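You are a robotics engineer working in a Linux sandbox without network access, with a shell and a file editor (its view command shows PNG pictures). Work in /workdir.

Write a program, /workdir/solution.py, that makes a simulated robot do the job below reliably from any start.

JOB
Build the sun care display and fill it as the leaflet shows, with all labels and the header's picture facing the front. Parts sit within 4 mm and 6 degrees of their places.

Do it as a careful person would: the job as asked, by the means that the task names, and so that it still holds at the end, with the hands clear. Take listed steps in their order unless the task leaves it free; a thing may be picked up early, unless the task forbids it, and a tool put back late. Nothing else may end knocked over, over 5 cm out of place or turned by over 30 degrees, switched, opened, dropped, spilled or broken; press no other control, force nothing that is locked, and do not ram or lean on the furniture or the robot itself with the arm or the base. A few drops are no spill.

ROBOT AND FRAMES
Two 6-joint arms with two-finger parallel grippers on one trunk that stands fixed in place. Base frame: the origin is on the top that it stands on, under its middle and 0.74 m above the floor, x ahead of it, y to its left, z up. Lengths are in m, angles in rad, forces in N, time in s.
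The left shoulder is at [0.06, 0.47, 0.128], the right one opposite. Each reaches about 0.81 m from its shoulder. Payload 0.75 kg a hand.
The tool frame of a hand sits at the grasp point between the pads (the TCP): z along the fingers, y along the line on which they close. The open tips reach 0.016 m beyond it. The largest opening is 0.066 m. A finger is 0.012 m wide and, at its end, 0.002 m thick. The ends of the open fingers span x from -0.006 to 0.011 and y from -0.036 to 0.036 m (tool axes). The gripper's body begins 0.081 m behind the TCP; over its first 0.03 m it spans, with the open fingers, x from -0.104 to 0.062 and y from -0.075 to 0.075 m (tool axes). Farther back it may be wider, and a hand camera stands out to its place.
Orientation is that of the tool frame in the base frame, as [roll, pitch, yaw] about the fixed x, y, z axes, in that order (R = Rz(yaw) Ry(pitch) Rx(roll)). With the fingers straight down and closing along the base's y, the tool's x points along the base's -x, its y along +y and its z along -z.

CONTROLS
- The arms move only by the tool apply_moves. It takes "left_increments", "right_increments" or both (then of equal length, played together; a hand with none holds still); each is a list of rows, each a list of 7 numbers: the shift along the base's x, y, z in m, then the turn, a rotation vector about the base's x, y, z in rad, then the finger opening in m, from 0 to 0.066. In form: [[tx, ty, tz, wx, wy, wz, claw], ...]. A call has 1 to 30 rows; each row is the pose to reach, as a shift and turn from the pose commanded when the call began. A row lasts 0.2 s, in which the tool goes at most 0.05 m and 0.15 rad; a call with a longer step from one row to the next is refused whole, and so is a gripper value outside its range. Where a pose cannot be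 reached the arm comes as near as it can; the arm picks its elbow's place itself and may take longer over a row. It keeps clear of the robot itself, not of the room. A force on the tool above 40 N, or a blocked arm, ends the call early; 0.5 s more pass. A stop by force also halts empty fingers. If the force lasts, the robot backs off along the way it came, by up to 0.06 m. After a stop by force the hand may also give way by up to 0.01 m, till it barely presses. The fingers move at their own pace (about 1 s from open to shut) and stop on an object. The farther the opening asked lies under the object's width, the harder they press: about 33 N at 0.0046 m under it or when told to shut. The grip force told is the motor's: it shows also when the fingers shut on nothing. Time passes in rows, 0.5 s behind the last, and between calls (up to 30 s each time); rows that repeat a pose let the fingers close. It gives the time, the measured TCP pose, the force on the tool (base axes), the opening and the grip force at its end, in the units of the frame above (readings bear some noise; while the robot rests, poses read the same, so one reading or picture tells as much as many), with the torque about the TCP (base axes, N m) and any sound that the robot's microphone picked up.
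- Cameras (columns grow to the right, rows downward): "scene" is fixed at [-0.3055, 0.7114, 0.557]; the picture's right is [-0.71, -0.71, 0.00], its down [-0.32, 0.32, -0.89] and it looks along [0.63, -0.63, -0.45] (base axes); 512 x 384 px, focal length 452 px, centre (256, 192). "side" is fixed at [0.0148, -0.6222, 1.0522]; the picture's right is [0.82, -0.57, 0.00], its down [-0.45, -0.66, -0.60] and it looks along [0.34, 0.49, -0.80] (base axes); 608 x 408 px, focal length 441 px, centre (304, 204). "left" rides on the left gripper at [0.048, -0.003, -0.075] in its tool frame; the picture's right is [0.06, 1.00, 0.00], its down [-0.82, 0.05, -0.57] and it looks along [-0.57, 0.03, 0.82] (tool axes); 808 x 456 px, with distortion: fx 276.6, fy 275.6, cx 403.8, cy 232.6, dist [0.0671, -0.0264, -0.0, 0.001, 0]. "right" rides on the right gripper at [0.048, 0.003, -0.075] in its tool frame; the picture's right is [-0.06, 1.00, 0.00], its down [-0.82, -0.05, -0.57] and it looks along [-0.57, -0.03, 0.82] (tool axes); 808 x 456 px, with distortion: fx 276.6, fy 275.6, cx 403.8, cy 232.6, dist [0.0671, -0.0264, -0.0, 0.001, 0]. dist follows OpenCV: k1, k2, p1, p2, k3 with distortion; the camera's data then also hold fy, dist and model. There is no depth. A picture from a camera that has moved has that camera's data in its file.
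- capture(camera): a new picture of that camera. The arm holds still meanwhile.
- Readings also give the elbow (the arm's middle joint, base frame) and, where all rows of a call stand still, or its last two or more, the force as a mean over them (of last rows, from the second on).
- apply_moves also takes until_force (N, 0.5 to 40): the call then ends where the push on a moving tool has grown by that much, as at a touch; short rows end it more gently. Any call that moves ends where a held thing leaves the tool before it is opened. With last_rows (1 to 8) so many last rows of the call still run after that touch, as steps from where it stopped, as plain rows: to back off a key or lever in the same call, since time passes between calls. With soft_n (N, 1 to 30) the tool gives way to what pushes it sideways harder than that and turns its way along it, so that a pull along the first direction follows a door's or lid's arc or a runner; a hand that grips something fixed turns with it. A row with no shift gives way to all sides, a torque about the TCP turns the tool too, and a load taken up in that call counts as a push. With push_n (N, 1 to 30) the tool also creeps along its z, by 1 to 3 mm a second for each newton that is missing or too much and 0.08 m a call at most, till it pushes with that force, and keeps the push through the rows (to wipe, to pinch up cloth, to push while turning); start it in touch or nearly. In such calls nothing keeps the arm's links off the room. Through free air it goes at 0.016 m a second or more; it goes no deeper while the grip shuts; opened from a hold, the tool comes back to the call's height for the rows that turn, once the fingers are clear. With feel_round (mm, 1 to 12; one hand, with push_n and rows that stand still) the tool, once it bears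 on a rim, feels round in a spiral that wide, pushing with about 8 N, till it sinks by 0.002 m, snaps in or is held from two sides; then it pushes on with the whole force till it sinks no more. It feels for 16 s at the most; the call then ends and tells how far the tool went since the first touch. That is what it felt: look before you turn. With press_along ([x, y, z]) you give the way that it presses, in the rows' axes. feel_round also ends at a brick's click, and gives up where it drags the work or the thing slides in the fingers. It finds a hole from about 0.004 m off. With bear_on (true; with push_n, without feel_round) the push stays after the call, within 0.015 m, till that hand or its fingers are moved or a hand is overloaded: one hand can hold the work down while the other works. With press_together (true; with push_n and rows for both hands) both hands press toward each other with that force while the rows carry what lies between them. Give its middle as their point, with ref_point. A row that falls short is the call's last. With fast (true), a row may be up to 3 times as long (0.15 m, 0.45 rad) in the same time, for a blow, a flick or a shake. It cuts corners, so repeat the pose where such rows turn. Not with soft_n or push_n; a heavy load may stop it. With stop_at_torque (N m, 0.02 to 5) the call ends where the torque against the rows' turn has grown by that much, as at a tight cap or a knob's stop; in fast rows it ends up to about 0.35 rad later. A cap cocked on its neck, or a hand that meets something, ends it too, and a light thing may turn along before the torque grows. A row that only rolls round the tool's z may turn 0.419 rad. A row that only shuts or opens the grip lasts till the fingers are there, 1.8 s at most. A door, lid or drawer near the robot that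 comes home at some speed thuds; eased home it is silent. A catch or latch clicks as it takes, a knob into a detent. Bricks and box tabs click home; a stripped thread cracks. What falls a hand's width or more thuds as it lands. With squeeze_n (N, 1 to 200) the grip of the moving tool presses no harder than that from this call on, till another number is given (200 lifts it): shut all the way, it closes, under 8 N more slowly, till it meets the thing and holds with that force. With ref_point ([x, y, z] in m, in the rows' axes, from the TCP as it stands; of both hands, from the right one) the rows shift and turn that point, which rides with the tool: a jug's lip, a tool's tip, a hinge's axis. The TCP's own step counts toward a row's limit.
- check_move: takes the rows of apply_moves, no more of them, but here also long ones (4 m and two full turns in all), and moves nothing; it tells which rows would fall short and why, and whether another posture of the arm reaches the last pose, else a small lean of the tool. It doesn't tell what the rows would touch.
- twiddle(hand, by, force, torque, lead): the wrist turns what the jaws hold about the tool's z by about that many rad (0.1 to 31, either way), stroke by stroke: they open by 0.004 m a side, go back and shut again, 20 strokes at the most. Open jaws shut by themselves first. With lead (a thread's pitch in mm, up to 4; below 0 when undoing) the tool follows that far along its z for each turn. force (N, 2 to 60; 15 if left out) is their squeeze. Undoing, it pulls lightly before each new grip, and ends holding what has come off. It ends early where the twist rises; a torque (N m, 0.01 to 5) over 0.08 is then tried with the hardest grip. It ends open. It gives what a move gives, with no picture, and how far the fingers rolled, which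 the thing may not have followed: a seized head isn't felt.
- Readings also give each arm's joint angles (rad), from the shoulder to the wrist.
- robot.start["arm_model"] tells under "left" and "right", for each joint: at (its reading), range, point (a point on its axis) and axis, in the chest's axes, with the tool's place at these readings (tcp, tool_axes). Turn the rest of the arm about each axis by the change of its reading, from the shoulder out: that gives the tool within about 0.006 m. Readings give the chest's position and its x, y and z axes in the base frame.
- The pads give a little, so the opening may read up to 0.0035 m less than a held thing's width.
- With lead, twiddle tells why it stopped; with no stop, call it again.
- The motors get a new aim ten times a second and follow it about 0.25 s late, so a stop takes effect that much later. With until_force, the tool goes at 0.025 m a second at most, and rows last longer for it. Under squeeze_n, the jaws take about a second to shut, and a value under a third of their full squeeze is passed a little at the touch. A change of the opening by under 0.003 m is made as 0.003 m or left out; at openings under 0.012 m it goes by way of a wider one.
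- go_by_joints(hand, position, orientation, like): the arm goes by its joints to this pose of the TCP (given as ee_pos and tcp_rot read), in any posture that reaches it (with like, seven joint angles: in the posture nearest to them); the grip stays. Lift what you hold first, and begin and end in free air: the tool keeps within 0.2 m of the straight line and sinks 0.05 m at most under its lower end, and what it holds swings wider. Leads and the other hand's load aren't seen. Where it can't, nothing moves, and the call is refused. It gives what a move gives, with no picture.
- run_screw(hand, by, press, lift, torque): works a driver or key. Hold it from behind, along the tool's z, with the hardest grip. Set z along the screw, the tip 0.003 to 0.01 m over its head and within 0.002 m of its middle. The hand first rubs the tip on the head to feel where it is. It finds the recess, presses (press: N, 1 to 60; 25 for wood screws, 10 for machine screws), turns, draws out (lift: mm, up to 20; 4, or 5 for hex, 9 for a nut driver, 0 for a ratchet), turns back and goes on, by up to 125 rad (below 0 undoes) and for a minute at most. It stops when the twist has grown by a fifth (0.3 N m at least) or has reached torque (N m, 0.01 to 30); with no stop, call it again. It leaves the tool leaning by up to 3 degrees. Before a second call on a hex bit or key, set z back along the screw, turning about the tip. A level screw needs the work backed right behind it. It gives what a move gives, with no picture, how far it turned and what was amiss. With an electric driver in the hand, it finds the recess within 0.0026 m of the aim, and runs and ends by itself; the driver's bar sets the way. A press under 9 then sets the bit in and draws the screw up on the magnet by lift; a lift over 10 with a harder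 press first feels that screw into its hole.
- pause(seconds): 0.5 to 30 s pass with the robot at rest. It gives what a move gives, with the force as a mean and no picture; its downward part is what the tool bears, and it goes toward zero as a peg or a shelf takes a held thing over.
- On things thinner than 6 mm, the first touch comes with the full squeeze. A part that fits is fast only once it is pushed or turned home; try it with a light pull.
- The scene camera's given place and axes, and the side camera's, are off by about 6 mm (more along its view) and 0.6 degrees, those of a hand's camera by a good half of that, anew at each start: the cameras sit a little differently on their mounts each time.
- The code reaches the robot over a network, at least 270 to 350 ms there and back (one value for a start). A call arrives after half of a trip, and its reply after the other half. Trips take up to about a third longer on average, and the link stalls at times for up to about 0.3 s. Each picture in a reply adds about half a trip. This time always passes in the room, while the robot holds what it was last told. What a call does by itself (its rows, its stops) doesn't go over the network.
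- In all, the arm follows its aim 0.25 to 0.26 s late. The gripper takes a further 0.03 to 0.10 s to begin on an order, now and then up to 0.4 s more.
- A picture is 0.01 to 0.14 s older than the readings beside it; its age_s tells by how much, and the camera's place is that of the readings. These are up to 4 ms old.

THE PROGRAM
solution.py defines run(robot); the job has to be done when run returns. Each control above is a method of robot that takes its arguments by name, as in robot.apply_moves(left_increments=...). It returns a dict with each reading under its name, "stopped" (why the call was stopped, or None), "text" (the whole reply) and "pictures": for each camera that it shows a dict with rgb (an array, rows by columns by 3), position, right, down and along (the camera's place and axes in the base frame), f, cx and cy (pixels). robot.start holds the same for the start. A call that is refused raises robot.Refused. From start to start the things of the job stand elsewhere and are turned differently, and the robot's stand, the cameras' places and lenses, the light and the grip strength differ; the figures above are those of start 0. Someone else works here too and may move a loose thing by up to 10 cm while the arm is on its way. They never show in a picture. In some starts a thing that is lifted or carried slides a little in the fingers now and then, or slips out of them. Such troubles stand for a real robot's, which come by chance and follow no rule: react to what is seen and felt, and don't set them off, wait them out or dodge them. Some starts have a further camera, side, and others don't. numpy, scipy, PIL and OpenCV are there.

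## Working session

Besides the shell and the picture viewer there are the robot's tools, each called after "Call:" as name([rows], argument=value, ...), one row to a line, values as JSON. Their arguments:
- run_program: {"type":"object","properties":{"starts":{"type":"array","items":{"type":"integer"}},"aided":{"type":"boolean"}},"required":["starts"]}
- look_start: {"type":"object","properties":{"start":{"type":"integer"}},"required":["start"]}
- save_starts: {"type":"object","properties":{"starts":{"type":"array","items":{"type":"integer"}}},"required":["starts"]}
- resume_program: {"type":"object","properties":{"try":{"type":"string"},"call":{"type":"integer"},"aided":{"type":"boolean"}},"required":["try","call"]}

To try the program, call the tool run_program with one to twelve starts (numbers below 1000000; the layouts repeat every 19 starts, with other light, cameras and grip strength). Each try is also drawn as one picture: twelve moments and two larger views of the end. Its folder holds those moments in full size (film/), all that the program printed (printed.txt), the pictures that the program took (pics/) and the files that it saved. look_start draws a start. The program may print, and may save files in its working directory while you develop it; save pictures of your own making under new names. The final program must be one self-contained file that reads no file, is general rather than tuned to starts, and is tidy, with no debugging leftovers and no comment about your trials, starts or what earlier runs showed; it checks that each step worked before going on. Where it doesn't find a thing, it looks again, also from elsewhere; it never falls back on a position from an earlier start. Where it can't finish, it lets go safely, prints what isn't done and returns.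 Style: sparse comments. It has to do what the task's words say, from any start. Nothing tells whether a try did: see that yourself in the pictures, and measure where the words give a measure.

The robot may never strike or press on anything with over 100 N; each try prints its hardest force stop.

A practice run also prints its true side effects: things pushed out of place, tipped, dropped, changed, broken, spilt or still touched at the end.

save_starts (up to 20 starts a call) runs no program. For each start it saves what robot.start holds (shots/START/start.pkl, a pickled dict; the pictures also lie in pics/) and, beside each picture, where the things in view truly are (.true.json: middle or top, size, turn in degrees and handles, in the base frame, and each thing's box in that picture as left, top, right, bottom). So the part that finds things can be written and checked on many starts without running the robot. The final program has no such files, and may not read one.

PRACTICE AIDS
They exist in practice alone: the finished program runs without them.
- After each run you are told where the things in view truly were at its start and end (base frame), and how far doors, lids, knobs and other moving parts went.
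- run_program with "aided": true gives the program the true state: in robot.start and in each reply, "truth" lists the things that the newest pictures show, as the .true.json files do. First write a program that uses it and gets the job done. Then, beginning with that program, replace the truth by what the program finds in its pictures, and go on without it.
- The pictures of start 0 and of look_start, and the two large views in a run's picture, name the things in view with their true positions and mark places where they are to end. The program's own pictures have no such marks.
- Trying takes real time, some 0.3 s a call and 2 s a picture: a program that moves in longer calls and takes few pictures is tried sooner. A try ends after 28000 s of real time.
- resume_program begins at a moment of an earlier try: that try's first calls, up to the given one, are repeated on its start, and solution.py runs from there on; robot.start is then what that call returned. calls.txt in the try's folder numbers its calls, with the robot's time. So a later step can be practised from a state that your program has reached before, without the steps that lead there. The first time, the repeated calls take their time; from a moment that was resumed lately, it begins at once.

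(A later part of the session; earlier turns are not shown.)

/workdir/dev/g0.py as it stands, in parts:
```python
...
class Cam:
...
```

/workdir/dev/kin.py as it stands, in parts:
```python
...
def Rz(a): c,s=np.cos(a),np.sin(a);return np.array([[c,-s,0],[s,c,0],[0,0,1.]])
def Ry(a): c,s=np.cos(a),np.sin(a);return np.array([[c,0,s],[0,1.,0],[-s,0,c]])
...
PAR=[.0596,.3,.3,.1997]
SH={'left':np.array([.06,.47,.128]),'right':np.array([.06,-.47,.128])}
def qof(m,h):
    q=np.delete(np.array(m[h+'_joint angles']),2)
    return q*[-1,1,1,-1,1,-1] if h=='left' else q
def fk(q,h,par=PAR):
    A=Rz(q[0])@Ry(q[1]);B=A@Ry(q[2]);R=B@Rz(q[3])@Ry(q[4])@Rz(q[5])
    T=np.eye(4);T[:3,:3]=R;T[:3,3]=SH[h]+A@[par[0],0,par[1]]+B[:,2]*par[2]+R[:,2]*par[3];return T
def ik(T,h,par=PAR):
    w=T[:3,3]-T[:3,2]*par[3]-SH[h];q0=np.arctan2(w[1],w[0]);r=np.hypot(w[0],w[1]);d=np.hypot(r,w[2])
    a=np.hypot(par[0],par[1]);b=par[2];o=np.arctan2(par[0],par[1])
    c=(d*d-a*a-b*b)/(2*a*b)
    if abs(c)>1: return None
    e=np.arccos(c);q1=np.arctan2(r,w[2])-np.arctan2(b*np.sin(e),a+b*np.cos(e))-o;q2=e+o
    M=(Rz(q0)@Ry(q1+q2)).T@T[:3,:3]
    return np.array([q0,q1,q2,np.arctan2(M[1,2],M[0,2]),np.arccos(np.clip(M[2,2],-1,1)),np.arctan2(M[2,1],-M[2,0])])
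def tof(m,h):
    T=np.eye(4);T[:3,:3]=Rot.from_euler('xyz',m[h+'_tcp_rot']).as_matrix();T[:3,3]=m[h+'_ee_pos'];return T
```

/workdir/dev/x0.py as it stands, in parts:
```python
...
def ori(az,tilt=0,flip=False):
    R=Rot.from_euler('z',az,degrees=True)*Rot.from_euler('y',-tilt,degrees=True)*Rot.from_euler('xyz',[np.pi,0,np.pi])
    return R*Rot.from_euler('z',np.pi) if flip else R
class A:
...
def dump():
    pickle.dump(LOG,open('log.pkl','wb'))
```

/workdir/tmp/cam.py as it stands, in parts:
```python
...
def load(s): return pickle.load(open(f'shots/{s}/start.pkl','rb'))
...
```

```bash
cd /workdir; ls -la --time-style=full-iso runs/003_start*/log.pkl; cat > tmp/a.py <<'E'
import sys;sys.path[:0]=['dev','tmp']
from g0 import *
from kin import *
M=pickle.load(open('runs/003_start4/mov.pkl','rb'))
L=pickle.load(open('runs/003_start4/log.pkl','rb'));print(L[1].keys())
f=lambda p:np.concatenate([fk(qof(m,h),h,p)[:3,3]-tof(m,h)[:3,3] for m in M for h in SH])
r=least_squares(f,PAR);print(r.x,np.abs(r.fun).max(),r.fun.std())
for m,mv in list(zip(L[1:],M[2:]))[:3]:
    h=list(m['pictures'])[0];c=Cam(m['pictures'][h]);T=tof(mv,h)
    print(h,(ik(T,h)-qof(mv,h)),(c.p-T[:3,3])@T[:3,:3],Rot.from_matrix(T[:3,:3].T@c.R).as_rotvec())
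np.set_printoptions(precision=0,suppress=True,linewidth=200)
for i in range(2,41):
    m=M[i];h=m['h'];print(i,m['t'],np.degrees(m['cmd']),'dcmd',(m['cmd']-M[i-1]['cmd'])*1e3 if i<19 else '','err',(qof(m,h)-m['cmd'])*1e3,np.array(m[h+'_contact_force']))
E
python3 tmp/a.py
```

```text
-rw-r--r-- 1 agent agent 41236213 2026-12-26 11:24:06.432396315 +0000 runs/003_start4/log.pkl
-rw-r--r-- 1 agent agent 41236232 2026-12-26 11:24:37.624394914 +0000 runs/003_start8/log.pkl
dict_keys(['stopped', 'text', 'taken', 'truth', 'pictures', 'tag', 'cmd'])
[0.0597 0.3    0.2999 0.1997] 0.0009036420819890367 0.00027823587544836977
left [-0.0004  0.0005 -0.0003  0.0017  0.002  -0.0023] [ 0.0484 -0.0029 -0.0742] [-0.4875 -0.4602  1.4588]
left [ 0.0011 -0.0001 -0.0002 -0.0007  0.0011 -0.0006] [ 0.0478 -0.0028 -0.0749] [-0.4903 -0.4639  1.4574]
left [ 0.001   0.0011 -0.0024  0.001   0.0003  0.0016] [ 0.0478 -0.0018 -0.0739] [-0.4916 -0.4618  1.4632]
2 19.7 [ -57.   27.   52.   -5.   97. -126.] dcmd [ -696.   778.  -595.   -92.  -206. -2200.] err [ -4.   7. -24.  22.  29.   1.] [-8. 11. -5.]
3 22.2 [ -64.   44.   38.   12.  106. -124.] dcmd [-116.  287. -239.  295.  159.   34.] err [ -5.   5. -14.  15.  18.   5.] [-7. 16. -5.]
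4 24.6 [ -79.   37.   48.   24.  106. -114.] dcmd [-265. -117.  177.  214.    5.  173.] err [ 40.  57. -38. -24.  10. -32.] [  4. -16.   2.]
5 27.1 [-58.  21.  65.   1.  95. -90.] dcmd [ 359. -287.  288. -391. -208.  415.] err [ 35.  86. -77. -19.  50. -31.] [  8. -12.   4.]
6 30.0 [-70.   8.  90.  12.  80. -82.] dcmd [-202. -214.  440.  191. -259.  144.] err [ 50.  62. -48. -28.  34.  -8.] [ 4. -9.  2.]
7 32.8 [-49.  10.  81. -13.  84. -76.] dcmd [ 366.   25. -157. -446.   81.  116.] err [ 36.  44. -53. -18.  42. -33.] [-7.  7. -5.]
8 36.1 [-70.   3. 100.  21.  70. -75.] dcmd [-368. -113.  338.  604. -259.    6.] err [ 55.  60. -52. -39.  31.   3.] [ 3. -8.  2.]
9 39.3 [-48.  21.  76. -12.  86. -73.] dcmd [ 391.  311. -427. -579.  295.   42.] err [ 31.  48. -67. -10.  54. -35.] [-7.  8. -3.]
10 42.3 [-69.  12.  91.  19.  66. -62.] dcmd [-382. -157.  261.  535. -354.  183.] err [ 46.  64. -53. -39.  41. -11.] [  5. -11.   2.]
11 44.5 [-68.  17.  83.   8.  74. -51.] dcmd [  23.   78. -142. -195.  144.  193.] err [ 36.  28. -38. -12.  37. -22.] [-4.  9. -3.]
12 47.4 [-60.  14.  71.   0.  94. -23.] dcmd [ 136.  -42. -201. -127.  334.  486.] err [ 31.  71. -68.  -1.  53. -34.] [-2.  4. -5.]
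13 49.9 [-65.  25.  65.  10.  98.  -5.] dcmd [ -79.  189. -117.  175.   81.  320.] err [ 30.  43. -62.   7.  47. -31.] [-5.  9. -3.]
14 53.8 [-60.   4.  89.   8.  75.  41.] dcmd [  79. -373.  419.  -45. -412.  811.] err [ 25.  69. -53.  14.  37. -39.] [ 5. -9.  3.]
15 55.8 [-52.  14.  86.  -3.  76.  44.] dcmd [ 139.  186.  -42. -190.   33.   48.] err [ 18.  31. -46.  26.  35. -52.] [-6.  6. -3.]
16 58.7 [-45.  12.  83. -10.  81.  72.] dcmd [ 136.  -41.  -51. -120.   87.  486.] err [ 15.  74. -45.  27.  21. -60.] [ 1.  0. -4.]
17 63.7 [-50.  26.  57.   1. 100. 140.] dcmd [ -98.  242. -461.  195.  322. 1188.] err [ 25.  24. -35.  10.   0. -42.] [-8. 10. -6.]
18 65.3 [-50.  26.  57.   2. 100. 140.] dcmd [4. 4. 4. 4. 4. 4.] err [ 21.  26. -42.   8.   1. -42.] [-8.  7. -5.]
19 66.5 [-50.  26.  57.   2. 100. 141.] dcmd  err [ 23.  23. -37.   6.  -1. -43.] [-6.  7. -3.]
20 67.6 [-50.  27.  57.   2. 101. 141.] dcmd  err [ 22.  23. -41.   5.  -4. -43.] [-0.  1.  3.]
21 68.6 [-49.  27.  58.   2. 101. 141.] dcmd  err [ 20.  24. -45.   8.  -2. -40.] [-4.  4. -1.]
22 69.7 [-50.  27.  57.   2. 101. 141.] dcmd  err [ 24.  28. -41.  10.   2. -36.] [-6.  6. -3.]
23 70.8 [-50.  26.  57.   2. 100. 141.] dcmd  err [ 26.  34. -39.  11.   6. -34.] [-7.  9. -5.]
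24 72.0 [-50.  26.  57.   2. 100. 140.] dcmd  err [ 25.  38. -40.  11.  10. -35.] [-5.  6. -4.]
25 73.1 [-50.  26.  57.   1. 100. 140.] dcmd  err [ 27.  42. -36.  10.   5. -33.] [-2.  2. -2.]
26 74.2 [-51.  26.  57.   1. 100. 140.] dcmd  err [ 26.  46. -38.  12.   7. -34.] [-4.  6. -5.]
27 75.3 [-51.  25.  56.   1.  99. 140.] dcmd  err [ 26.  50. -37.   9.   8. -35.] [-1.  3. -2.]
28 76.4 [-51.  25.  56.   1.  99. 139.] dcmd  err [ 27.  54. -35.  10.   8. -35.] [-2.  3. -5.]
29 77.5 [-51.  25.  56.   0.  99. 139.] dcmd  err [ 27.  56. -41.   9.  10. -34.] [ 0.  1. -3.]
30 78.6 [-51.  25.  56.   0.  99. 139.] dcmd  err [ 28.  60. -44.   9.  13. -36.] [-2.  3. -4.]
31 79.7 [-52.  25.  55.  -0.  99. 139.] dcmd  err [ 23.  64. -40.  11.  10. -39.] [ 3. -2. -1.]
32 80.7 [-51.  25.  56.   0.  99. 139.] dcmd  err [ 21.  60. -42.   7.  -1. -41.] [ 4. -6.  0.]
33 81.8 [-51.  25.  56.   0.  99. 139.] dcmd  err [ 22.  54. -48.   3.   2. -41.] [ 0. -0. -3.]
34 83.0 [-51.  25.  56.   1.  99. 139.] dcmd  err [ 22.  50. -52.   6.   1. -40.] [ 1. -2. -0.]
35 84.1 [-51.  25.  56.   1.  99. 140.] dcmd  err [ 23.  46. -54.   2.   2. -39.] [ 5. -6.  3.]
36 85.5 [-51.  26.  57.   1. 100. 140.] dcmd  err [ 21.  42. -46.   7.   2. -41.] [-2.  1. -2.]
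37 86.6 [-50.  26.  57.   1. 100. 140.] dcmd  err [ 20.  38. -50.   7.   5. -42.] [-2.  2. -1.]
38 87.6 [-50.  26.  57.   2. 100. 140.] dcmd  err [ 20.  34. -49.   8.   1. -42.] [ 3. -4.  3.]
39 88.8 [-50.  26.  57.   2. 100. 141.] dcmd  err [ 21.  30. -48.   7.  -3. -43.] [ 2. -1.  1.]
40 98.5 [ 17. -17.  86.   0. 109.   0.] dcmd  err [-26.  99. -85.  14.  32. -75.] [8. 1. 5.]
```

```bash
cd /workdir; cat > tmp/a.py <<'E'
import sys;sys.path[:0]=['dev','tmp']
from g0 import *
from kin import *
np.set_printoptions(precision=0,suppress=True,linewidth=200)
for s in (4,8):
  M=pickle.load(open(f'runs/003_start{s}/mov.pkl','rb'))
  for i in list(range(0,18))+list(range(40,57)):
    m=M[i];h=m['h'];T=fk(m['cmd'],h);U=tof(m,h)
    extra=[l for l in m['text'].split('\n') if not l.startswith(('left_','right_','t:','chest')) and 'allow a turn' not in l]
    if s==4 and i>17: continue
    print(i,h,np.degrees(m['cmd']),(U[:3,3]-T[:3,3])*1e3,Rot.from_matrix(U[:3,:3]@T[:3,:3].T).as_rotvec()*1e3,m['stopped'],extra)
E
python3 tmp/a.py | cut -c1-400
```

```text
0 left [ 17. -17.  86.   0. 109.   0.] [5. 0. 3.] [-21.   8.  -0.] None []
1 right [-17. -17.  86.   0. 109.   0.] [ 5. -2.  4.] [20.  8.  2.] None []
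2 left [ -57.   27.   52.   -5.   97. -126.] [1. 3. 3.] [ 25. -12.  -2.] None []
3 left [ -64.   44.   38.   12.  106. -124.] [-0.  1.  2.] [15. -7. -3.] None []
4 left [ -79.   37.   48.   24.  106. -114.] [ 16.  -0. -20.] [13. 19. 70.] None ["left hand out of reach, approached as far as the arm can: row 4 (row 4: the arm would meet the robot's body; short by 0.017 m and 0.087 rad)"]
5 left [-58.  21.  65.   1.  95. -90.] [ 16.  -2. -17.] [39. 45. 65.] None []
6 left [-70.   8.  90.  12.  80. -82.] [ 17.   1. -11.] [30. 39. 70.] None []
7 left [-49.  10.  81. -13.  84. -76.] [14.  3. -2.] [16. 40. 59.] None []
8 left [-70.   3. 100.  21.  70. -75.] [ 16.   1. -11.] [23. 46. 72.] None []
9 left [-48.  21.  76. -12.  86. -73.] [14.  3. -1.] [24. 35. 58.] None []
10 left [-69.  12.  91.  19.  66. -62.] [ 16.   2. -15.] [30. 51. 77.] None []
11 left [-68.  17.  83.   8.  74. -51.] [14.  4. -2.] [17. 21. 65.] None []
12 left [-60.  14.  71.   0.  94. -23.] [ 16.   0. -10.] [47. 27. 68.] None []
13 left [-65.  25.  65.  10.  98.  -5.] [15.  3. -1.] [25. -3. 71.] None []
14 left [-60.   4.  89.   8.  75.  41.] [ 16.  -1. -12.] [43. 17. 67.] None []
15 left [-52.  14.  86.  -3.  76.  44.] [14.  4.  0.] [30. -6. 66.] None []
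16 left [-45.  12.  83. -10.  81.  72.] [ 15.   1. -19.] [60. 25. 67.] None []
17 left [-50.  26.  57.   1. 100. 140.] [15.  3. -2.] [ -2. -16.  71.] None []
0 left [ 17. -17.  86.   0. 109.   0.] [6. 1. 2.] [-15.   2.  -4.] None []
1 right [-17. -17.  86.   0. 109.   0.] [ 6. -0.  3.] [20.  6.  4.] None []
2 left [ -56.   35.   32.   -4.  101. -161.] [ 4. -2. -2.] [37. -1.  3.] None []
3 left [ -56.   36.   36.   -5.   98. -156.] [  2.  -4. -18.] [57. 13.  2.] None []
4 left [-74.  44.  37.  20.  98. -88.] [ 1.  1. -1.] [ 4. -5.  2.] None []
5 left [-70.  43.  33.   6. 103. -77.] [  0.  -0. -19.] [35. -2.  1.] None []
6 left [-67.  45.  25.   4. 106. -44.] [-2. -0. -7.] [8. 2. 3.] None []
7 left [-67.  -7. 109.  -1.  46. -35.] [ 2. -0. -4.] [13.  9. -2.] None []
8 left [-60.  36.  36.  -0. 109. -29.] [-1.  2.  1.] [-10.   4.  -1.] None []
9 left [-66.  26.  63.   2.  81.  -1.] [  1.   1. -15.] [24. 30.  3.] None []
10 left [-62.  40.  34.   1. 110.   9.] [-3.  1. -0.] [-2. 16. -2.] None []
11 left [-55.  27.  62.  -0.  90.  16.] [ -0.  -1. -14.] [28. 33. -4.] None []
12 left [-48.   3.  86.  -9.  78.  34.] [ 2. -4. -7.] [15. 38. -4.] None []
13 left [-62.  45.  32.  -2. 101.  38.] [ 1.  4. -1.] [ 8. 27.  6.] None []
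14 left [-41.  -5. 109. -26.  53.  52.] [ 0. -0. -3.] [ 12.  33. -16.] None []
15 left [-52.  21.  68.  -9.  85.  55.] [-2.  4.  0.] [ 2. 30.  3.] None []
16 left [-59.  38.  30.   2. 113.  60.] [1. 1. 1.] [ 8. 32.  7.] None []
17 left [-52.   4. 105. -20.  36. 133.] [ -1.  -1. -10.] [ 48.  35. -13.] None []
40 left [ 17. -17.  86.   0. 109.   0.] [ 3.  2. -3.] [-21.  15. -11.] None []
41 right [  55.   40.   40.   11.   93. -153.] [-0. -4.  3.] [-42.  15.  -4.] None []
42 right [ 53.  28.  64.  -1.  88. -98.] [ -1.   2. -14.] [-46.  49.   8.] None []
43 right [ 53.  31.  52.   8.  94. -70.] [-2. -1.  3.] [-13.  29.  12.] None []
44 right [ 38.   0. 101.  26.  61. -59.] [ 0.  1. -7.] [-13.  39.  23.] None []
45 right [ 54.  22.  63.  -1.  96. -56.] [-1. -2.  3.] [ 0. 31. -2.] None []
46 right [ 43.  12.  76.  11.  84. -52.] [ 1.  2. -9.] [-22.  48.  15.] None []
47 right [ 45.  -4. 110.  21.  53. -47.] [ 2. -2. -4.] [-12.  36.  12.] None []
48 right [ 61.  41.  43.  -3.  99. -42.] [ 0. -2.  2.] [ 0. 26. -0.] None []
49 right [ 59.  -9. 103.   1.  66.  -3.] [-1.  2. -3.] [-14.  27.  13.] None []
50 right [58. 16. 71. -1. 93.  7.] [-3. -2.  3.] [15.  9.  7.] None []
51 right [65.  2. 96. -5. 68. 20.] [ 0.  1. -5.] [-15.  22.   3.] None []
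52 right [ 63.  34.  40.   0. 107.  51.] [-2. -1.  3.] [ 6. -3.  6.] None []
53 right [ 76.  14.  73. -16.  88.  72.] [ 0.  3. -9.] [-29.  10.   6.] None []
54 right [ 60.  44.  35.   5. 102.  77.] [-2. -1.  1.] [  0. -12.   6.] None []
55 right [ 68.  44.  34.  -6. 103.  96.] [-1. -2. -0.] [-4. -8.  4.] None []
56 right [ 36.  -4. 107.  34.  56. 145.] [ 1.  1. -4.] [-47.  14.  12.] None []
```

```bash
cd /workdir; cat >> dev/kin.py <<'E'
def axes(q,h,par=PAR):
    A0=Rz(q[0]);A=A0@Ry(q[1]);B=A@Ry(q[2]);C=B@Rz(q[3]);D=C@Ry(q[4])
    e=SH[h]+A@[par[0],0,par[1]];w=e+B[:,2]*par[2]
    return np.array([A0[:,2],A[:,1],A[:,1],B[:,2],C[:,1],D[:,2]]),np.array([SH[h],SH[h],e,e,w,w]),w+D[:,2]*par[3]
def jac(q,h):
    a,o,p=axes(q,h);return np.r_[np.cross(a,p-o).T,a.T]
E
cat > tmp/a.py <<'E'
import sys;sys.path[:0]=['dev','tmp']
from g0 import *
from kin import *
np.set_printoptions(precision=1,suppress=True,linewidth=200)
M=pickle.load(open(f'runs/003_start8/mov.pkl','rb'))
E=[];TQ=[]
for i in range(41,79):
    m=M[i];h=m['h'];q=qof(m,h);q2=ik(tof(m,h),h);qp=qof(M[i-1],h)
    tau=jac(q,h).T@np.r_[m[h+'_contact_force'],m[h+'_moment']]
    a,o,p=axes(q,h)
    E.append((q-m['cmd']));TQ.append(tau)
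    print(i,'dq',np.round((q-qp)*1e3).astype(int),'err',np.round((q-m['cmd'])*1e3).astype(int),'tau',tau,'r %.2f'%np.hypot(*(o[4]-o[0])[:2]))
E=np.array(E);TQ=np.array(TQ)
for j in range(6): print(j,np.polyfit(E[:,j],TQ[:,j],1),np.corrcoef(E[:,j],TQ[:,j])[0,1])
E
python3 tmp/a.py | cut -c1-400
```

```text
41 dq [ 1267  1030  -856   170  -211 -2644] err [  1  41 -92 -11  90  20] tau [0.9 1.9 3.6 0.1 3.2 0. ] r 0.54
42 dq [ -23 -195  440 -190 -115  939] err [ -2  61 -56  12  62  -9] tau [ 0.7 -0.7 -3.4  0.3 -2.7 -0. ] r 0.51
43 dq [ -12   20 -192  153  104  492] err [ -4  20 -43  16  53  -7] tau [ 0.1  1.1  2.3 -0.2  1.7  0. ] r 0.51
44 dq [-260 -527  878  318 -591  175] err [ -8  34 -22  16  41 -21] tau [-0.2  0.1 -2.3  0.3 -1.4 -0. ] r 0.36
45 dq [ 269  358 -672 -466  605   54] err [-11   8 -23  24  33  -8] tau [-0.4  1.   3.  -0.1  2.  -0. ] r 0.47
46 dq [-190 -148  220  211 -204   73] err [ -5  42 -32  18  45 -13] tau [-0.6 -0.3 -2.9  0.  -2.1 -0. ] r 0.43
47 dq [  22 -299  609  176 -534   75] err [-20  26 -21  21  43 -26] tau [-0.9 -0.2 -2.5 -0.1 -1.5 -0.1] r 0.33
48 dq [  292   767 -1167  -413   789   110] err [-10   8 -19  22  25  -8] tau [ 0.   1.9  3.7  0.1  2.8 -0.1] r 0.54
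49 dq [ -33 -852 1057   62 -579  667] err [ -8  18 -18  23  24 -24] tau [ 0.1  0.2 -2.2 -0.  -1.4 -0.1] r 0.32
50 dq [ -14  396 -539  -35  443  176] err [ -5 -17  13  16  -3 -12] tau [ 0.3  0.9  2.7  0.2  1.5 -0. ] r 0.43
51 dq [ 115 -213  410  -76 -421  217] err [ -7  20 -11  17  14 -16] tau [-0.1 -0.2 -2.7 -0.1 -1.6  0. ] r 0.37
52 dq [ -23  529 -956   82  660  567] err [  3 -11  12   2  -6  -6] tau [ 0.6  2.   3.6  0.2  2.7 -0.1] r 0.50
53 dq [ 237 -297  553 -283 -319  349] err [ -2  31 -17   5  16 -13] tau [ 0.3 -0.3 -3.  -0.2 -2.2 -0. ] r 0.44
54 dq [-284  463 -604  354  220  105] err [  6 -20  36 -12 -20  -5] tau [ 0.5  1.9  3.4  0.   2.8 -0. ] r 0.54
55 dq [ 143    5  -30 -185   17  321] err [  4 -17  32  -7 -17  -1] tau [-0.5  1.9  3.4  0.   2.8 -0. ] r 0.54
56 dq [-544 -785 1217  657 -768  895] err [ 12  28 -36 -48  35  37] tau [-1.1  0.1 -2.4  0.1 -1.5 -0.1] r 0.34
57 dq [-2 -4  7  7  0  2] err [  6  20 -33 -45  31  35] tau [-0.6  0.2 -2.2  0.2 -1.5 -0.1] r 0.34
58 dq [ 5  0  7  1  0 16] err [  7  16 -30 -48  27  47] tau [-0.7  0.1 -2.1  0.2 -1.4  0. ] r 0.34
59 dq [0 0 5 4 0 0] err [  3  12 -29 -48  23  43] tau [-0.7 -0.2 -1.7  0.1 -1.3 -0.1] r 0.34
60 dq [ 2  0  7 14  2 -6] err [  1   8 -26 -38  21  33] tau [-0.5 -0.3 -2.   0.2 -1.3 -0. ] r 0.34
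61 dq [ 0  0  0 -9  0  2] err [  5  12 -22 -43  25  39] tau [-0.1  0.6  0.2 -0.1 -0.2 -0. ] r 0.34
62 dq [-2 -2  0  0  0 -7] err [  7  14 -18 -39  29  36] tau [ 0.2  1.1  0.9 -0.2  0.1  0. ] r 0.34
63 dq [-2  0 -5 -7 -2  2] err [  9  18 -19 -42  31  42] tau [-0.2  1.5  1.6 -0.4  0.3  0. ] r 0.34
64 dq [-3  0 -2 -5 -5 -2] err [ 10  22 -17 -43  30  44] tau [ 0.3  1.5  0.9 -0.   0.1  0.1] r 0.34
65 dq [-4 -3 -3  0 -5  0] err [ 10  23 -16 -39  29  48] tau [ 0.3  1.9  1.6 -0.2  0.4  0. ] r 0.34
66 dq [-3 -4 -6 -4 -4 -9] err [ 11  23 -18 -39  29  43] tau [-0.2  1.5  0.2 -0.1 -0.4  0. ] r 0.34
67 dq [-5 -1 -3 -7  0 -1] err [ 10  26 -17 -42  33  46] tau [ 0.3  2.1  1.5 -0.2  0.2  0. ] r 0.34
68 dq [-4 -4 -5 -1 -5 -4] err [ 10  26 -18 -39  32  46] tau [ 0.1  1.8  1.5 -0.2  0.2  0. ] r 0.34
69 dq [-3 -7 -6 -9 -9 -2] err [ 11  23 -20 -44  27  48] tau [-0.   1.5  1.  -0.2  0.   0. ] r 0.33
70 dq [-4  0 -3 -2  0 -8] err [ 11  27 -19 -42  31  44] tau [-0.1  1.5  0.9 -0.2  0.1  0.1] r 0.33
71 dq [ 0 -2 -2 -2 -2  5] err [  7  21 -25 -48  25  45] tau [-0.7  0.6 -1.1  0.  -0.9  0. ] r 0.33
72 dq [2 0 2 6 0 0] err [  5  17 -27 -46  21  41] tau [-1.2  0.  -1.9  0.  -1.3 -0. ] r 0.33
73 dq [2 0 3 5 4 0] err [  3  13 -28 -45  21  37] tau [-0.7 -0.1 -1.3 -0.  -1.  -0. ] r 0.33
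74 dq [ 5 -1  4  2  5 10] err [  4   8 -28 -47  22  43] tau [-0.5 -0.2 -0.9 -0.1 -0.7 -0.1] r 0.33
75 dq [5 0 2 5 5 0] err [  5   4 -30 -46  23  39] tau [-0.6 -0.4 -1.  -0.1 -0.7 -0. ] r 0.33
76 dq [ 4  0 12  7  2  4] err [  5   0 -22 -43  21  39] tau [-0.3 -0.6 -0.9  0.1 -0.4 -0. ] r 0.33
77 dq [1 0 3 5 0 2] err [  2  -4 -23 -42  17  37] tau [-0.4 -0.6 -1.3  0.1 -0.7 -0. ] r 0.33
78 dq [4 0 2 7 9 0] err [  2  -8 -25 -39  22  33] tau [-0.  -1.3 -1.2  0.3 -0.4  0. ] r 0.33
0 [ 1.9 -0.2] 0.028063255550228854
1 [-5.2  0.7] -0.09025779081236812
2 [35.6  0.7] 0.33147996469648594
3 [0.9 0. ] 0.14503568784704654
4 [-16.9   0.3] -0.20698441772685894
5 [ 0.5 -0. ] 0.3589118516504358
```

```bash
cd /workdir; cat > tmp/a.py <<'E'
import sys;sys.path[:0]=['dev','tmp']
from g0 import *
from kin import *
np.set_printoptions(precision=1,suppress=True,linewidth=200)
def lev(q,h):
    a,o,p=axes(q,h);g=np.array([0,0,-1.])
    cs=[((o[1]+o[2])/2,.8,1),((o[2]+o[4])/2,.9,2),((o[4]+p)/2,.8,5)]
    return np.array([sum(m*9.8*np.cross(c-o[j],g)@a[j] for c,m,k in cs if j<=k) for j in range(6)])
for s,rg in[(8,range(2,18)),(8,range(41,57)),(4,range(41,57))]:
  M=pickle.load(open(f'runs/003_start{s}/mov.pkl','rb'));L=pickle.load(open(f'runs/003_start{s}/log.pkl','rb'))
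  h=M[rg[0]]['h'];print(s,h,L[0][h+'_tcp_rot'],L[0][h+'_ee_pos'])
  def f(x,show=False):
    D=np.eye(4);D[:3,:3]=Rot.from_rotvec(x[:3]).as_matrix();E=[];G=[];S=[]
    for i in rg:
        T=fk(M[i]['cmd'],h)@D;T[:3,3]+=x[3:];q=qof(M[i],h);E.append(q-ik(T,h));G.append(lev(q,h));S.append(np.sign(q-qof(M[i-1 if i!=41 and i!=2 else 1 if i==41 else 0],h)))
    E,G,S=map(np.array,(E,G,S));r=[]
    for j in range(6):
        A=np.c_[G[:,j],S[:,j],S[:,j]*np.abs(G[:,j])];w=np.linalg.solve(A.T@A+1e-3*np.eye(3),A.T@E[:,j]);r.append(E[:,j]-A@w)
        if show: print('  j',j,w*1e3,'res',r[-1].std()*1e3//.1/10)
    if show and h=='right' and s==8:
        for e,g,ss in zip(E,G,S): print(e*1e3,g,ss)
    return np.concatenate(r)
  r=least_squares(f,np.zeros(6));print(r.x*1e3);f(r.x,True)
E
python3 tmp/a.py | cut -c1-400
```

```text
8 left [3.131, -0.009, -3.141] [0.3177, 0.1569, 0.2422]
[ 13.6 -18.7   0.6  -0.6   1.9  10.3]
  j 0 [ 0. -3.  0.] res 3.3
  j 1 [  3.9 -38.    2.8] res 10.0
  j 2 [  3.2 167.8 -48.4] res 11.7
  j 3 [44.3 -0.8 -8.5] res 4.0
  j 4 [-23.4  -4.9 -16.3] res 8.4
  j 5 [ 0.  -3.2 -0. ] res 5.1
8 right [-3.134, -0.005, -3.14] [0.3349, -0.1159, 0.243]
[-18.3 -13.5  -0.7  -0.7  -1.    9.6]
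  j 0 [ 0.  -3.2  0. ] res 1.4
  j 1 [  3.4 -15.   -1. ] res 2.2
  j 2 [  1.6 -42.5   8.5] res 5.2
  j 3 [10.7 -1.4 -5. ] res 2.6
  j 4 [84.5 -9.7 98.1] res 3.7
  j 5 [ 0.  -5.3 -0. ] res 3.4
[-2.9  6.2  7.9 -1.4  7.5  5.3] [ 0.   8.7  3.6 -0.1  0.1 -0. ] [ 1.  1. -1.  1. -1. -1.]
[ 2.9 49.6 -4.5  1.2  2.2 -3.7] [ 0.   7.9  3.6  0.  -0.   0. ] [-1. -1.  1. -1. -1.  1.]
[ 3.3  6.4 11.  -3.7 -0.5 -6.6] [ 0.   8.   3.7 -0.1  0.  -0. ] [-1.  1. -1.  1.  1.  1.]
[  4.2  38.7   0.8  -4.9   2.8 -10. ] [ 0.   5.3  3.8 -0.3  0.2 -0. ] [-1. -1.  1.  1. -1.  1.]
[ -2.    2.1  18.1   3.1 -10.4   0. ] [ 0.   7.1  3.6 -0.  -0.   0. ] [ 1.  1. -1. -1.  1.  1.]
[ 5.7 40.2  0.3 -4.9  6.3 -6.1] [ 0.   6.5  3.7 -0.2  0.1  0. ] [-1. -1.  1.  1. -1.  1.]
[-5.5 35.4 -3.6 -4.4  7.9 -6.2] [ 0.   4.7  3.8 -0.2  0.2  0. ] [ 1. -1.  1.  1. -1.  1.]
[ -1.6   4.7  18.8  -0.3 -11.6  -2.2] [ 0.   8.6  3.6  0.  -0.1  0. ] [ 1.  1. -1. -1.  1.  1.]
[ 3.8 31.6 -2.6 -1.2  8.2 -2.9] [ 0.   4.3  3.9 -0.   0.2 -0. ] [-1. -1.  1.  1. -1.  1.]
[  2.9  -3.7  24.5  -1.  -12.6  -4.4] [ 0.   6.4  3.7 -0.   0.   0. ] [-1.  1. -1. -1.  1.  1.]
[-0.2 38.7 -4.   0.5  7.7 -0.8] [0.  5.3 3.8 0.1 0.2 0. ] [ 1. -1.  1. -1. -1.  1.]
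[ 3.   6.8 13.6  0.8 -2.8 -5.6] [ 0.   7.9  3.5 -0.  -0.   0. ] [-1.  1. -1.  1.  1.  1.]
[ -5.7  48.9 -13.8  12.1  15.5 -10.3] [ 0.   6.6  3.7  0.2  0.  -0. ] [ 1. -1.  1. -1. -1.  1.]
[ 2.3  6.2 19.9 -2.5 -9.5 -6.3] [ 0.   8.7  3.6 -0.1 -0.  -0. ] [-1.  1. -1.  1.  1.  1.]
[ -2.7   2.6  27.2   8.8 -15.5  -1.3] [ 0.   8.7  3.6  0.1 -0.   0. ] [ 1.  1. -1. -1.  1.  1.]
[  2.   38.2  -5.8  -3.    6.  -13.1] [ 0.   4.8  3.9 -0.3  0.2 -0. ] [-1. -1.  1.  1. -1.  1.]
4 right [-3.131, -0.005, -3.142] [0.3333, -0.1207, 0.2672]
[-26.7  47.6   1.1   6.2  -6.5  -4.3]
  j 0 [0.  0.8 0. ] res 21.3
  j 1 [ -4.1 -52.8   4.5] res 17.4
  j 2 [  16.6  438.1 -120.3] res 29.4
  j 3 [-238.6   16.6 -213.4] res 18.5
  j 4 [-369.1   20.  -288.3] res 19.8
  j 5 [ 0.  -5.1  0. ] res 38.1
```

```bash
cd /workdir; cat >> dev/kin.py <<'E'
def lev(q,h):
    a,o,p=axes(q,h);g=np.array([0,0,-1.])
    cs=[((o[1]+o[2])/2,.8,1),((o[2]+o[4])/2,.9,2),((o[4]+p)/2,.8,5)]
    return np.array([sum(m*9.8*np.cross(c-o[j],g)@a[j] for c,m,k in cs if j<=k) for j in range(6)])
E
cat dev/kin.py dev/x0.py - > solution.py <<'E'
def TT(p,R):
    T=np.eye(4);T[:3,:3]=R.as_matrix();T[:3,3]=p;return T
MOV=[]
DB=np.array([3.5,20,11,3,9,5])*1e-3
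SG=np.array([0,3.4,1.8,5,5,0])*1e-3
class J:
    def __init__(s,r,h): s.r=r;s.h=h;s.g=.066
    def anchor(s,q):
        T=fk(q,s.h);qq=q*[-1,1,1,-1,1,-1] if s.h=='left' else q
        m=s.r.go_by_joints(hand=s.h,position=T[:3,3].tolist(),orientation=Rot.from_matrix(T[:3,:3]).as_euler('xyz').tolist(),like=np.insert(qq,2,0).tolist())
        s.c=q;s.log(m,q,'anchor');return m
    def log(s,m,des,tag):
        s.q=ik(tof(m,s.h),s.h)
        m=dict(m);m.pop('truth',0);m.update(cmd=s.c,des=des,h=s.h,tag=tag,q=s.q);MOV.append(m)
        extra=[l for l in m['text'].split('\n') if not l.startswith(('left_','right_','t:','chest')) and 'allow a turn' not in l]
        if extra and tag!='anchor': print(tag,extra)
    def send(s,cs,des,tag,**kw):
        T0=fk(s.c,s.h);rows=[]
        for c in cs:
            T=fk(c,s.h);rows.append([float(x) for x in (*(T[:3,3]-T0[:3,3]),*Rot.from_matrix(T[:3,:3]@T0[:3,:3].T).as_rotvec(),s.g)])
        m=s.r.apply_moves(**{s.h+'_increments':rows},**kw);s.c=cs[-1];s.log(m,des,tag);return m
    def ff(s,q,sg): return q-SG*lev(q,s.h)+DB*sg
def run(robot):
    rng=np.random.default_rng(0)
    for h,sg in(('left',1),('right',-1)):
        a=J(robot,h)
        m=robot.apply_moves(**{h+'_increments':[[0,sg*.03*k,.015*k,0,0,0,.066] for k in range(1,5)]})
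    for h,sg in(('left',1),('right',-1)):
        a=J(robot,h)
        for p,R in [([.3,.3*sg,.25],ori(0,0)),([.33,0,.2],ori(-50*sg,0)),([.33,-.12*sg,.2],ori(-90*sg,45)),([.33,.05*sg,.2],ori(0,30))]:
            T=TT(p,R);q=ik(T,h)
            try: m=a.anchor(q)
            except robot.Refused as e: print(e);continue
            if p[1]==0: print(m['text'][-300:]);print(robot.check_move(**{h+'_increments':[[0,0,.01,0,0,0,.066],[-.25,0,0,0,0,0,.066]]})['text'])
            for i in range(12):
                if i%3==0:
                    T1=T.copy();T1[:3,3]+=rng.normal(0,.003,3);q=ik(T1,h)
                e=q-a.q
                a.send([a.ff(q,np.sign(e)*(abs(e)>.001))],q,'step%d'%(i%3))
            for d in(-.02,-.02,.02,.02):
                T2=T1.copy();T2[2,3]+=d;q2=ik(T2,h);q1=a.q
                a.send([a.ff(q1+(q2-q1)*k/5,np.sign(q2-q1)) for k in range(0,6)],q2,'line');T1=T2
            for i in range(2):
                T1=T.copy();T1[:3,3]+=rng.normal(0,.003,3);q=ik(T1,h)
                a.send([a.ff(q,(-1)**(k//2)*(1.6-1.2*(k//2)/5)) for k in range(12)]+[a.ff(q,0)],q,'dither')
        a.anchor(np.array([0.3*sg,-.3,1.5,0,1.9,0]))
    pickle.dump(MOV,open('mov.pkl','wb'))
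E
```

```text
(no output)
```

Call:
run_program(starts=[4,8,10,12])

```text
start 4: the program crashed; ended at 35 s after 21 calls; force stops 0; side effects: none; picture: runs/004_start4/film.png
truly, at the start (base frame, m): shelf support middle [0.213, 0.512, 0.044], turned -75.0 degrees; shelf support middle [0.229, 0.454, 0.044], turned -75.0 degrees; display shelf middle [0.282, -0.343, 0.007], turned -91.0 degrees; header board middle [0.615, 0.17, 0.108], turned -71.0 degrees; sun topper middle [0.253, 0.362, 0.04], turned -75.0 degrees; yellow tester tube middle [0.175, -0.31, 0.056], turned -151.0 degrees; orange tester tube middle [0.4, -0.137, 0.056], turned 50.0 degrees; blue tester tube middle [0.208, -0.123, 0.056], turned -52.0 degrees; green tester bottle middle [0.503, -0.242, 0.044], turned 134.0 degrees; white tester bottle middle [0.427, -0.382, 0.044], turned 96.0 degrees; cooling mask carton middle [0.434, -0.314, 0.041], turned 164.0 degrees; lip balm stick middle [0.486, -0.385, 0.035], turned 139.0 degrees; lip balm stick middle [0.437, -0.22, 0.035], turned 163.0 degrees; display plinth middle [0.335, 0.08, 0.013], turned -90.0 degrees; slotted board holder middle [0.618, 0.172, 0.011], turned -71.0 degrees; slotted part holder middle [0.237, 0.425, 0.011], turned -75.0 degrees
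truly, at the end (base frame, m): shelf support middle [0.213, 0.512, 0.044], turned -75.0 degrees; shelf support middle [0.229, 0.454, 0.044], turned -75.0 degrees; display shelf middle [0.282, -0.343, 0.007], turned -91.0 degrees; header board middle [0.615, 0.17, 0.108], turned -71.0 degrees; sun topper middle [0.253, 0.362, 0.04], turned -75.0 degrees; yellow tester tube middle [0.175, -0.31, 0.056], turned -151.0 degrees; orange tester tube middle [0.4, -0.137, 0.056], turned 50.0 degrees; blue tester tube middle [0.208, -0.123, 0.056], turned -52.0 degrees; green tester bottle middle [0.503, -0.242, 0.044], turned 134.0 degrees; white tester bottle middle [0.427, -0.382, 0.044], turned 96.0 degrees; cooling mask carton middle [0.434, -0.314, 0.041], turned 164.0 degrees; lip balm stick middle [0.486, -0.385, 0.035], turned 139.0 degrees; lip balm stick middle [0.437, -0.22, 0.035], turned 163.0 degrees; slotted part holder middle [0.237, 0.425, 0.011], turned -75.0 degrees; display plinth middle [0.335, 0.08, 0.013], turned -90.0 degrees; leaflet middle [0.664, -0.27, 0.133], turned -90.0 degrees
Traceback (most recent call last):
  File "solution.py", line 94, in run
    try: m=a.anchor(q)
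           ~~~~~~~~^^^
  File "solution.py", line 71, in anchor
    T=fk(q,s.h);qq=q*[-1,1,1,-1,1,-1] if s.h=='left' else q
  File "solution.py", line 12, in fk
    A=Rz(q[0])@Ry(q[1]);B=A@Ry(q[2]);R=B@Rz(q[3])@Ry(q[4])@Rz(q[5])
         ~^^^
TypeError: 'NoneType' object is not subscriptable

start 8: the program crashed; ended at 32 s after 21 calls; force stops 0; side effects: none; picture: runs/004_start8/film.png
truly, at the start (base frame, m): shelf support middle [0.326, 0.433, 0.044], turned -89.0 degrees; shelf support middle [0.326, 0.373, 0.044], turned -89.0 degrees; display shelf middle [0.193, -0.322, 0.007], turned 94.0 degrees; header board middle [0.557, 0.137, 0.108], turned -88.0 degrees; sun topper middle [0.327, 0.278, 0.04], turned -89.0 degrees; yellow tester tube middle [0.346, -0.477, 0.056], turned 166.0 degrees; orange tester tube middle [0.479, -0.093, 0.056], turned 68.0 degrees; blue tester tube middle [0.492, -0.286, 0.056], turned 63.0 degrees; green tester bottle middle [0.331, -0.246, 0.044], turned -149.0 degrees; white tester bottle middle [0.422, -0.334, 0.044], turned 2.0 degrees; cooling mask carton middle [0.426, -0.558, 0.041], turned -128.0 degrees; lip balm stick middle [0.498, -0.404, 0.035], turned 171.0 degrees; lip balm stick middle [0.571, -0.051, 0.035], turned 76.0 degrees; display plinth middle [0.335, -0.02, 0.013], turned -90.0 degrees; slotted part holder middle [0.326, 0.343, 0.011], turned -89.0 degrees; slotted board holder middle [0.561, 0.137, 0.011], turned -88.0 degrees
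truly, at the end (base frame, m): shelf support middle [0.326, 0.433, 0.044], turned -89.0 degrees; shelf support middle [0.326, 0.373, 0.044], turned -89.0 degrees; display shelf middle [0.193, -0.322, 0.007], turned 94.0 degrees; header board middle [0.557, 0.137, 0.108], turned -88.0 degrees; sun topper middle [0.327, 0.278, 0.04], turned -89.0 degrees; yellow tester tube middle [0.346, -0.477, 0.056], turned 166.0 degrees; orange tester tube middle [0.479, -0.093, 0.056], turned 68.0 degrees; blue tester tube middle [0.492, -0.286, 0.056], turned 63.0 degrees; green tester bottle middle [0.331, -0.246, 0.044], turned -149.0 degrees; white tester bottle middle [0.422, -0.334, 0.044], turned 2.0 degrees; cooling mask carton middle [0.426, -0.558, 0.041], turned -128.0 degrees; lip balm stick middle [0.498, -0.404, 0.035], turned 171.0 degrees; lip balm stick middle [0.571, -0.051, 0.035], turned 76.0 degrees; slotted part holder middle [0.326, 0.343, 0.011], turned -89.0 degrees; display plinth middle [0.335, -0.02, 0.013], turned -90.0 degrees; slotted board holder middle [0.561, 0.137, 0.011], turned -88.0 degrees
Traceback (most recent call last):
  File "solution.py", line 94, in run
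    try: m=a.anchor(q)
           ~~~~~~~~^^^
  File "solution.py", line 71, in anchor
    T=fk(q,s.h);qq=q*[-1,1,1,-1,1,-1] if s.h=='left' else q
  File "solution.py", line 12, in fk
    A=Rz(q[0])@Ry(q[1]);B=A@Ry(q[2]);R=B@Rz(q[3])@Ry(q[4])@Rz(q[5])
         ~^^^
TypeError: 'NoneType' object is not subscriptable

start 10: the program crashed; ended at 33 s after 21 calls; force stops 0; side effects: none; picture: runs/004_start10/film.png
truly, at the start (base frame, m): shelf support middle [0.376, 0.398, 0.044], turned -118.0 degrees; shelf support middle [0.347, 0.346, 0.044], turned -118.0 degrees; display shelf middle [0.269, -0.386, 0.007], turned -91.0 degrees; header board middle [0.58, 0.116, 0.108], turned -57.0 degrees; sun topper middle [0.302, 0.262, 0.04], turned -118.0 degrees; yellow tester tube middle [0.34, -0.394, 0.056], turned -113.0 degrees; orange tester tube middle [0.473, -0.166, 0.056], turned 117.0 degrees; blue tester tube middle [0.468, -0.5, 0.056], turned 56.0 degrees; green tester bottle middle [0.094, -0.105, 0.044], turned 142.0 degrees; white tester bottle middle [0.484, -0.417, 0.044], turned 42.0 degrees; cooling mask carton middle [0.488, -0.271, 0.041], turned -147.0 degrees; lip balm stick middle [0.184, -0.285, 0.035], turned -157.0 degrees; lip balm stick middle [0.39, -0.27, 0.035], turned 6.0 degrees; display plinth middle [0.335, -0.02, 0.013], turned -90.0 degrees; slotted part holder middle [0.333, 0.319, 0.011], turned -118.0 degrees; slotted board holder middle [0.583, 0.118, 0.011], turned -57.0 degrees
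truly, at the end (base frame, m): shelf support middle [0.376, 0.398, 0.044], turned -118.0 degrees; shelf support middle [0.347, 0.346, 0.044], turned -118.0 degrees; display shelf middle [0.269, -0.386, 0.007], turned -91.0 degrees; header board middle [0.58, 0.116, 0.108], turned -57.0 degrees; sun topper middle [0.302, 0.262, 0.04], turned -118.0 degrees; yellow tester tube middle [0.34, -0.394, 0.056], turned -113.0 degrees; orange tester tube middle [0.473, -0.166, 0.056], turned 117.0 degrees; blue tester tube middle [0.468, -0.5, 0.056], turned 56.0 degrees; green tester bottle middle [0.094, -0.105, 0.044], turned 142.0 degrees; white tester bottle middle [0.484, -0.417, 0.044], turned 42.0 degrees; cooling mask carton middle [0.488, -0.271, 0.041], turned -147.0 degrees; lip balm stick middle [0.184, -0.285, 0.035], turned -157.0 degrees; lip balm stick middle [0.39, -0.27, 0.035], turned 6.0 degrees; slotted part holder middle [0.333, 0.319, 0.011], turned -118.0 degrees; display plinth middle [0.335, -0.02, 0.013], turned -90.0 degrees; pink rugby ball middle [0.63, 0.44, 0.056], turned 93.0 degrees
Traceback (most recent call last):
  File "solution.py", line 94, in run
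    try: m=a.anchor(q)
           ~~~~~~~~^^^
  File "solution.py", line 71, in anchor
    T=fk(q,s.h);qq=q*[-1,1,1,-1,1,-1] if s.h=='left' else q
  File "solution.py", line 12, in fk
    A=Rz(q[0])@Ry(q[1]);B=A@Ry(q[2]);R=B@Rz(q[3])@Ry(q[4])@Rz(q[5])
         ~^^^
TypeError: 'NoneType' object is not subscriptable

start 12: the program crashed; ended at 33 s after 21 calls; force stops 0; side effects: none; picture: runs/004_start12/film.png
truly, at the start (base frame, m): shelf support middle [0.369, 0.318, 0.044], turned -115.0 degrees; shelf support middle [0.343, 0.264, 0.044], turned -115.0 degrees; display shelf middle [0.265, -0.405, 0.007], turned 89.0 degrees; header board middle [0.619, 0.044, 0.108], turned -73.0 degrees; sun topper middle [0.303, 0.178, 0.04], turned -115.0 degrees; yellow tester tube middle [0.525, -0.453, 0.056], turned 82.0 degrees; orange tester tube middle [0.527, -0.182, 0.056], turned -138.0 degrees; blue tester tube middle [0.426, -0.532, 0.056], turned 79.0 degrees; green tester bottle middle [0.426, -0.444, 0.044], turned -127.0 degrees; white tester bottle middle [0.149, -0.336, 0.044], turned -140.0 degrees; cooling mask carton middle [0.352, -0.394, 0.041], turned -159.0 degrees; lip balm stick middle [0.072, -0.334, 0.035], turned 55.0 degrees; lip balm stick middle [0.425, -0.283, 0.035], turned -5.0 degrees; slotted part holder middle [0.331, 0.237, 0.011], turned -115.0 degrees; display plinth middle [0.335, -0.07, 0.013], turned -90.0 degrees; slotted board holder middle [0.623, 0.045, 0.011], turned -73.0 degrees
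truly, at the end (base frame, m): shelf support middle [0.369, 0.318, 0.044], turned -115.0 degrees; shelf support middle [0.343, 0.264, 0.044], turned -115.0 degrees; display shelf middle [0.265, -0.405, 0.007], turned 89.0 degrees; header board middle [0.619, 0.044, 0.108], turned -73.0 degrees; sun topper middle [0.303, 0.178, 0.04], turned -115.0 degrees; yellow tester tube middle [0.525, -0.453, 0.056], turned 82.0 degrees; orange tester tube middle [0.527, -0.182, 0.056], turned -138.0 degrees; blue tester tube middle [0.426, -0.532, 0.056], turned 79.0 degrees; green tester bottle middle [0.426, -0.444, 0.044], turned -127.0 degrees; white tester bottle middle [0.149, -0.336, 0.044], turned -140.0 degrees; cooling mask carton middle [0.352, -0.394, 0.041], turned -159.0 degrees; lip balm stick middle [0.072, -0.334, 0.035], turned 55.0 degrees; lip balm stick middle [0.425, -0.283, 0.035], turned -5.0 degrees; slotted part holder middle [0.331, 0.237, 0.011], turned -115.0 degrees; pink rugby ball middle [0.63, 0.39, 0.056], turned 93.0 degrees; display plinth middle [0.335, -0.07, 0.013], turned -90.0 degrees
Traceback (most recent call last):
  File "solution.py", line 94, in run
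    try: m=a.anchor(q)
           ~~~~~~~~^^^
  File "solution.py", line 71, in anchor
    T=fk(q,s.h);qq=q*[-1,1,1,-1,1,-1] if s.h=='left' else q
  File "solution.py", line 12, in fk
    A=Rz(q[0])@Ry(q[1]);B=A@Ry(q[2]);R=B@Rz(q[3])@Ry(q[4])@Rz(q[5])
         ~^^^
TypeError: 'NoneType' object is not subscriptable
```

```bash
cd /workdir; sed -i 's/(\[.33,0,.2\],ori(-50\*sg,0)),(\[.33,-.12\*sg,.2\],ori(-90\*sg,45)),(\[.33,.05\*sg,.2\],ori(0,30))/([.33,.05*sg,.2],ori(-50*sg,0)),([.33,-.1*sg,.2],ori(-90*sg,45)),([.33,.05*sg,.2],ori(0,30))/; s/if p\[1\]==0:/if abs(p[1])==.1:/' solution.py
python3 - <<'E'
exec(open('solution.py').read())
for p,R in [([.33,.05,.2],ori(-50,0)),([.33,-.1,.2],ori(-90,45)),([.33,.05,.2],ori(0,30))]: print(ik(TT(p,R),'left'))
E
```

```text
[-0.9995  0.5266  0.9028  0.      1.7122 -0.1268]
[-1.0088  0.5471  1.0638 -0.5044  0.8942  0.7517]
[-1.1859  0.3307  1.3049  0.4981  1.3249 -1.2649]
```

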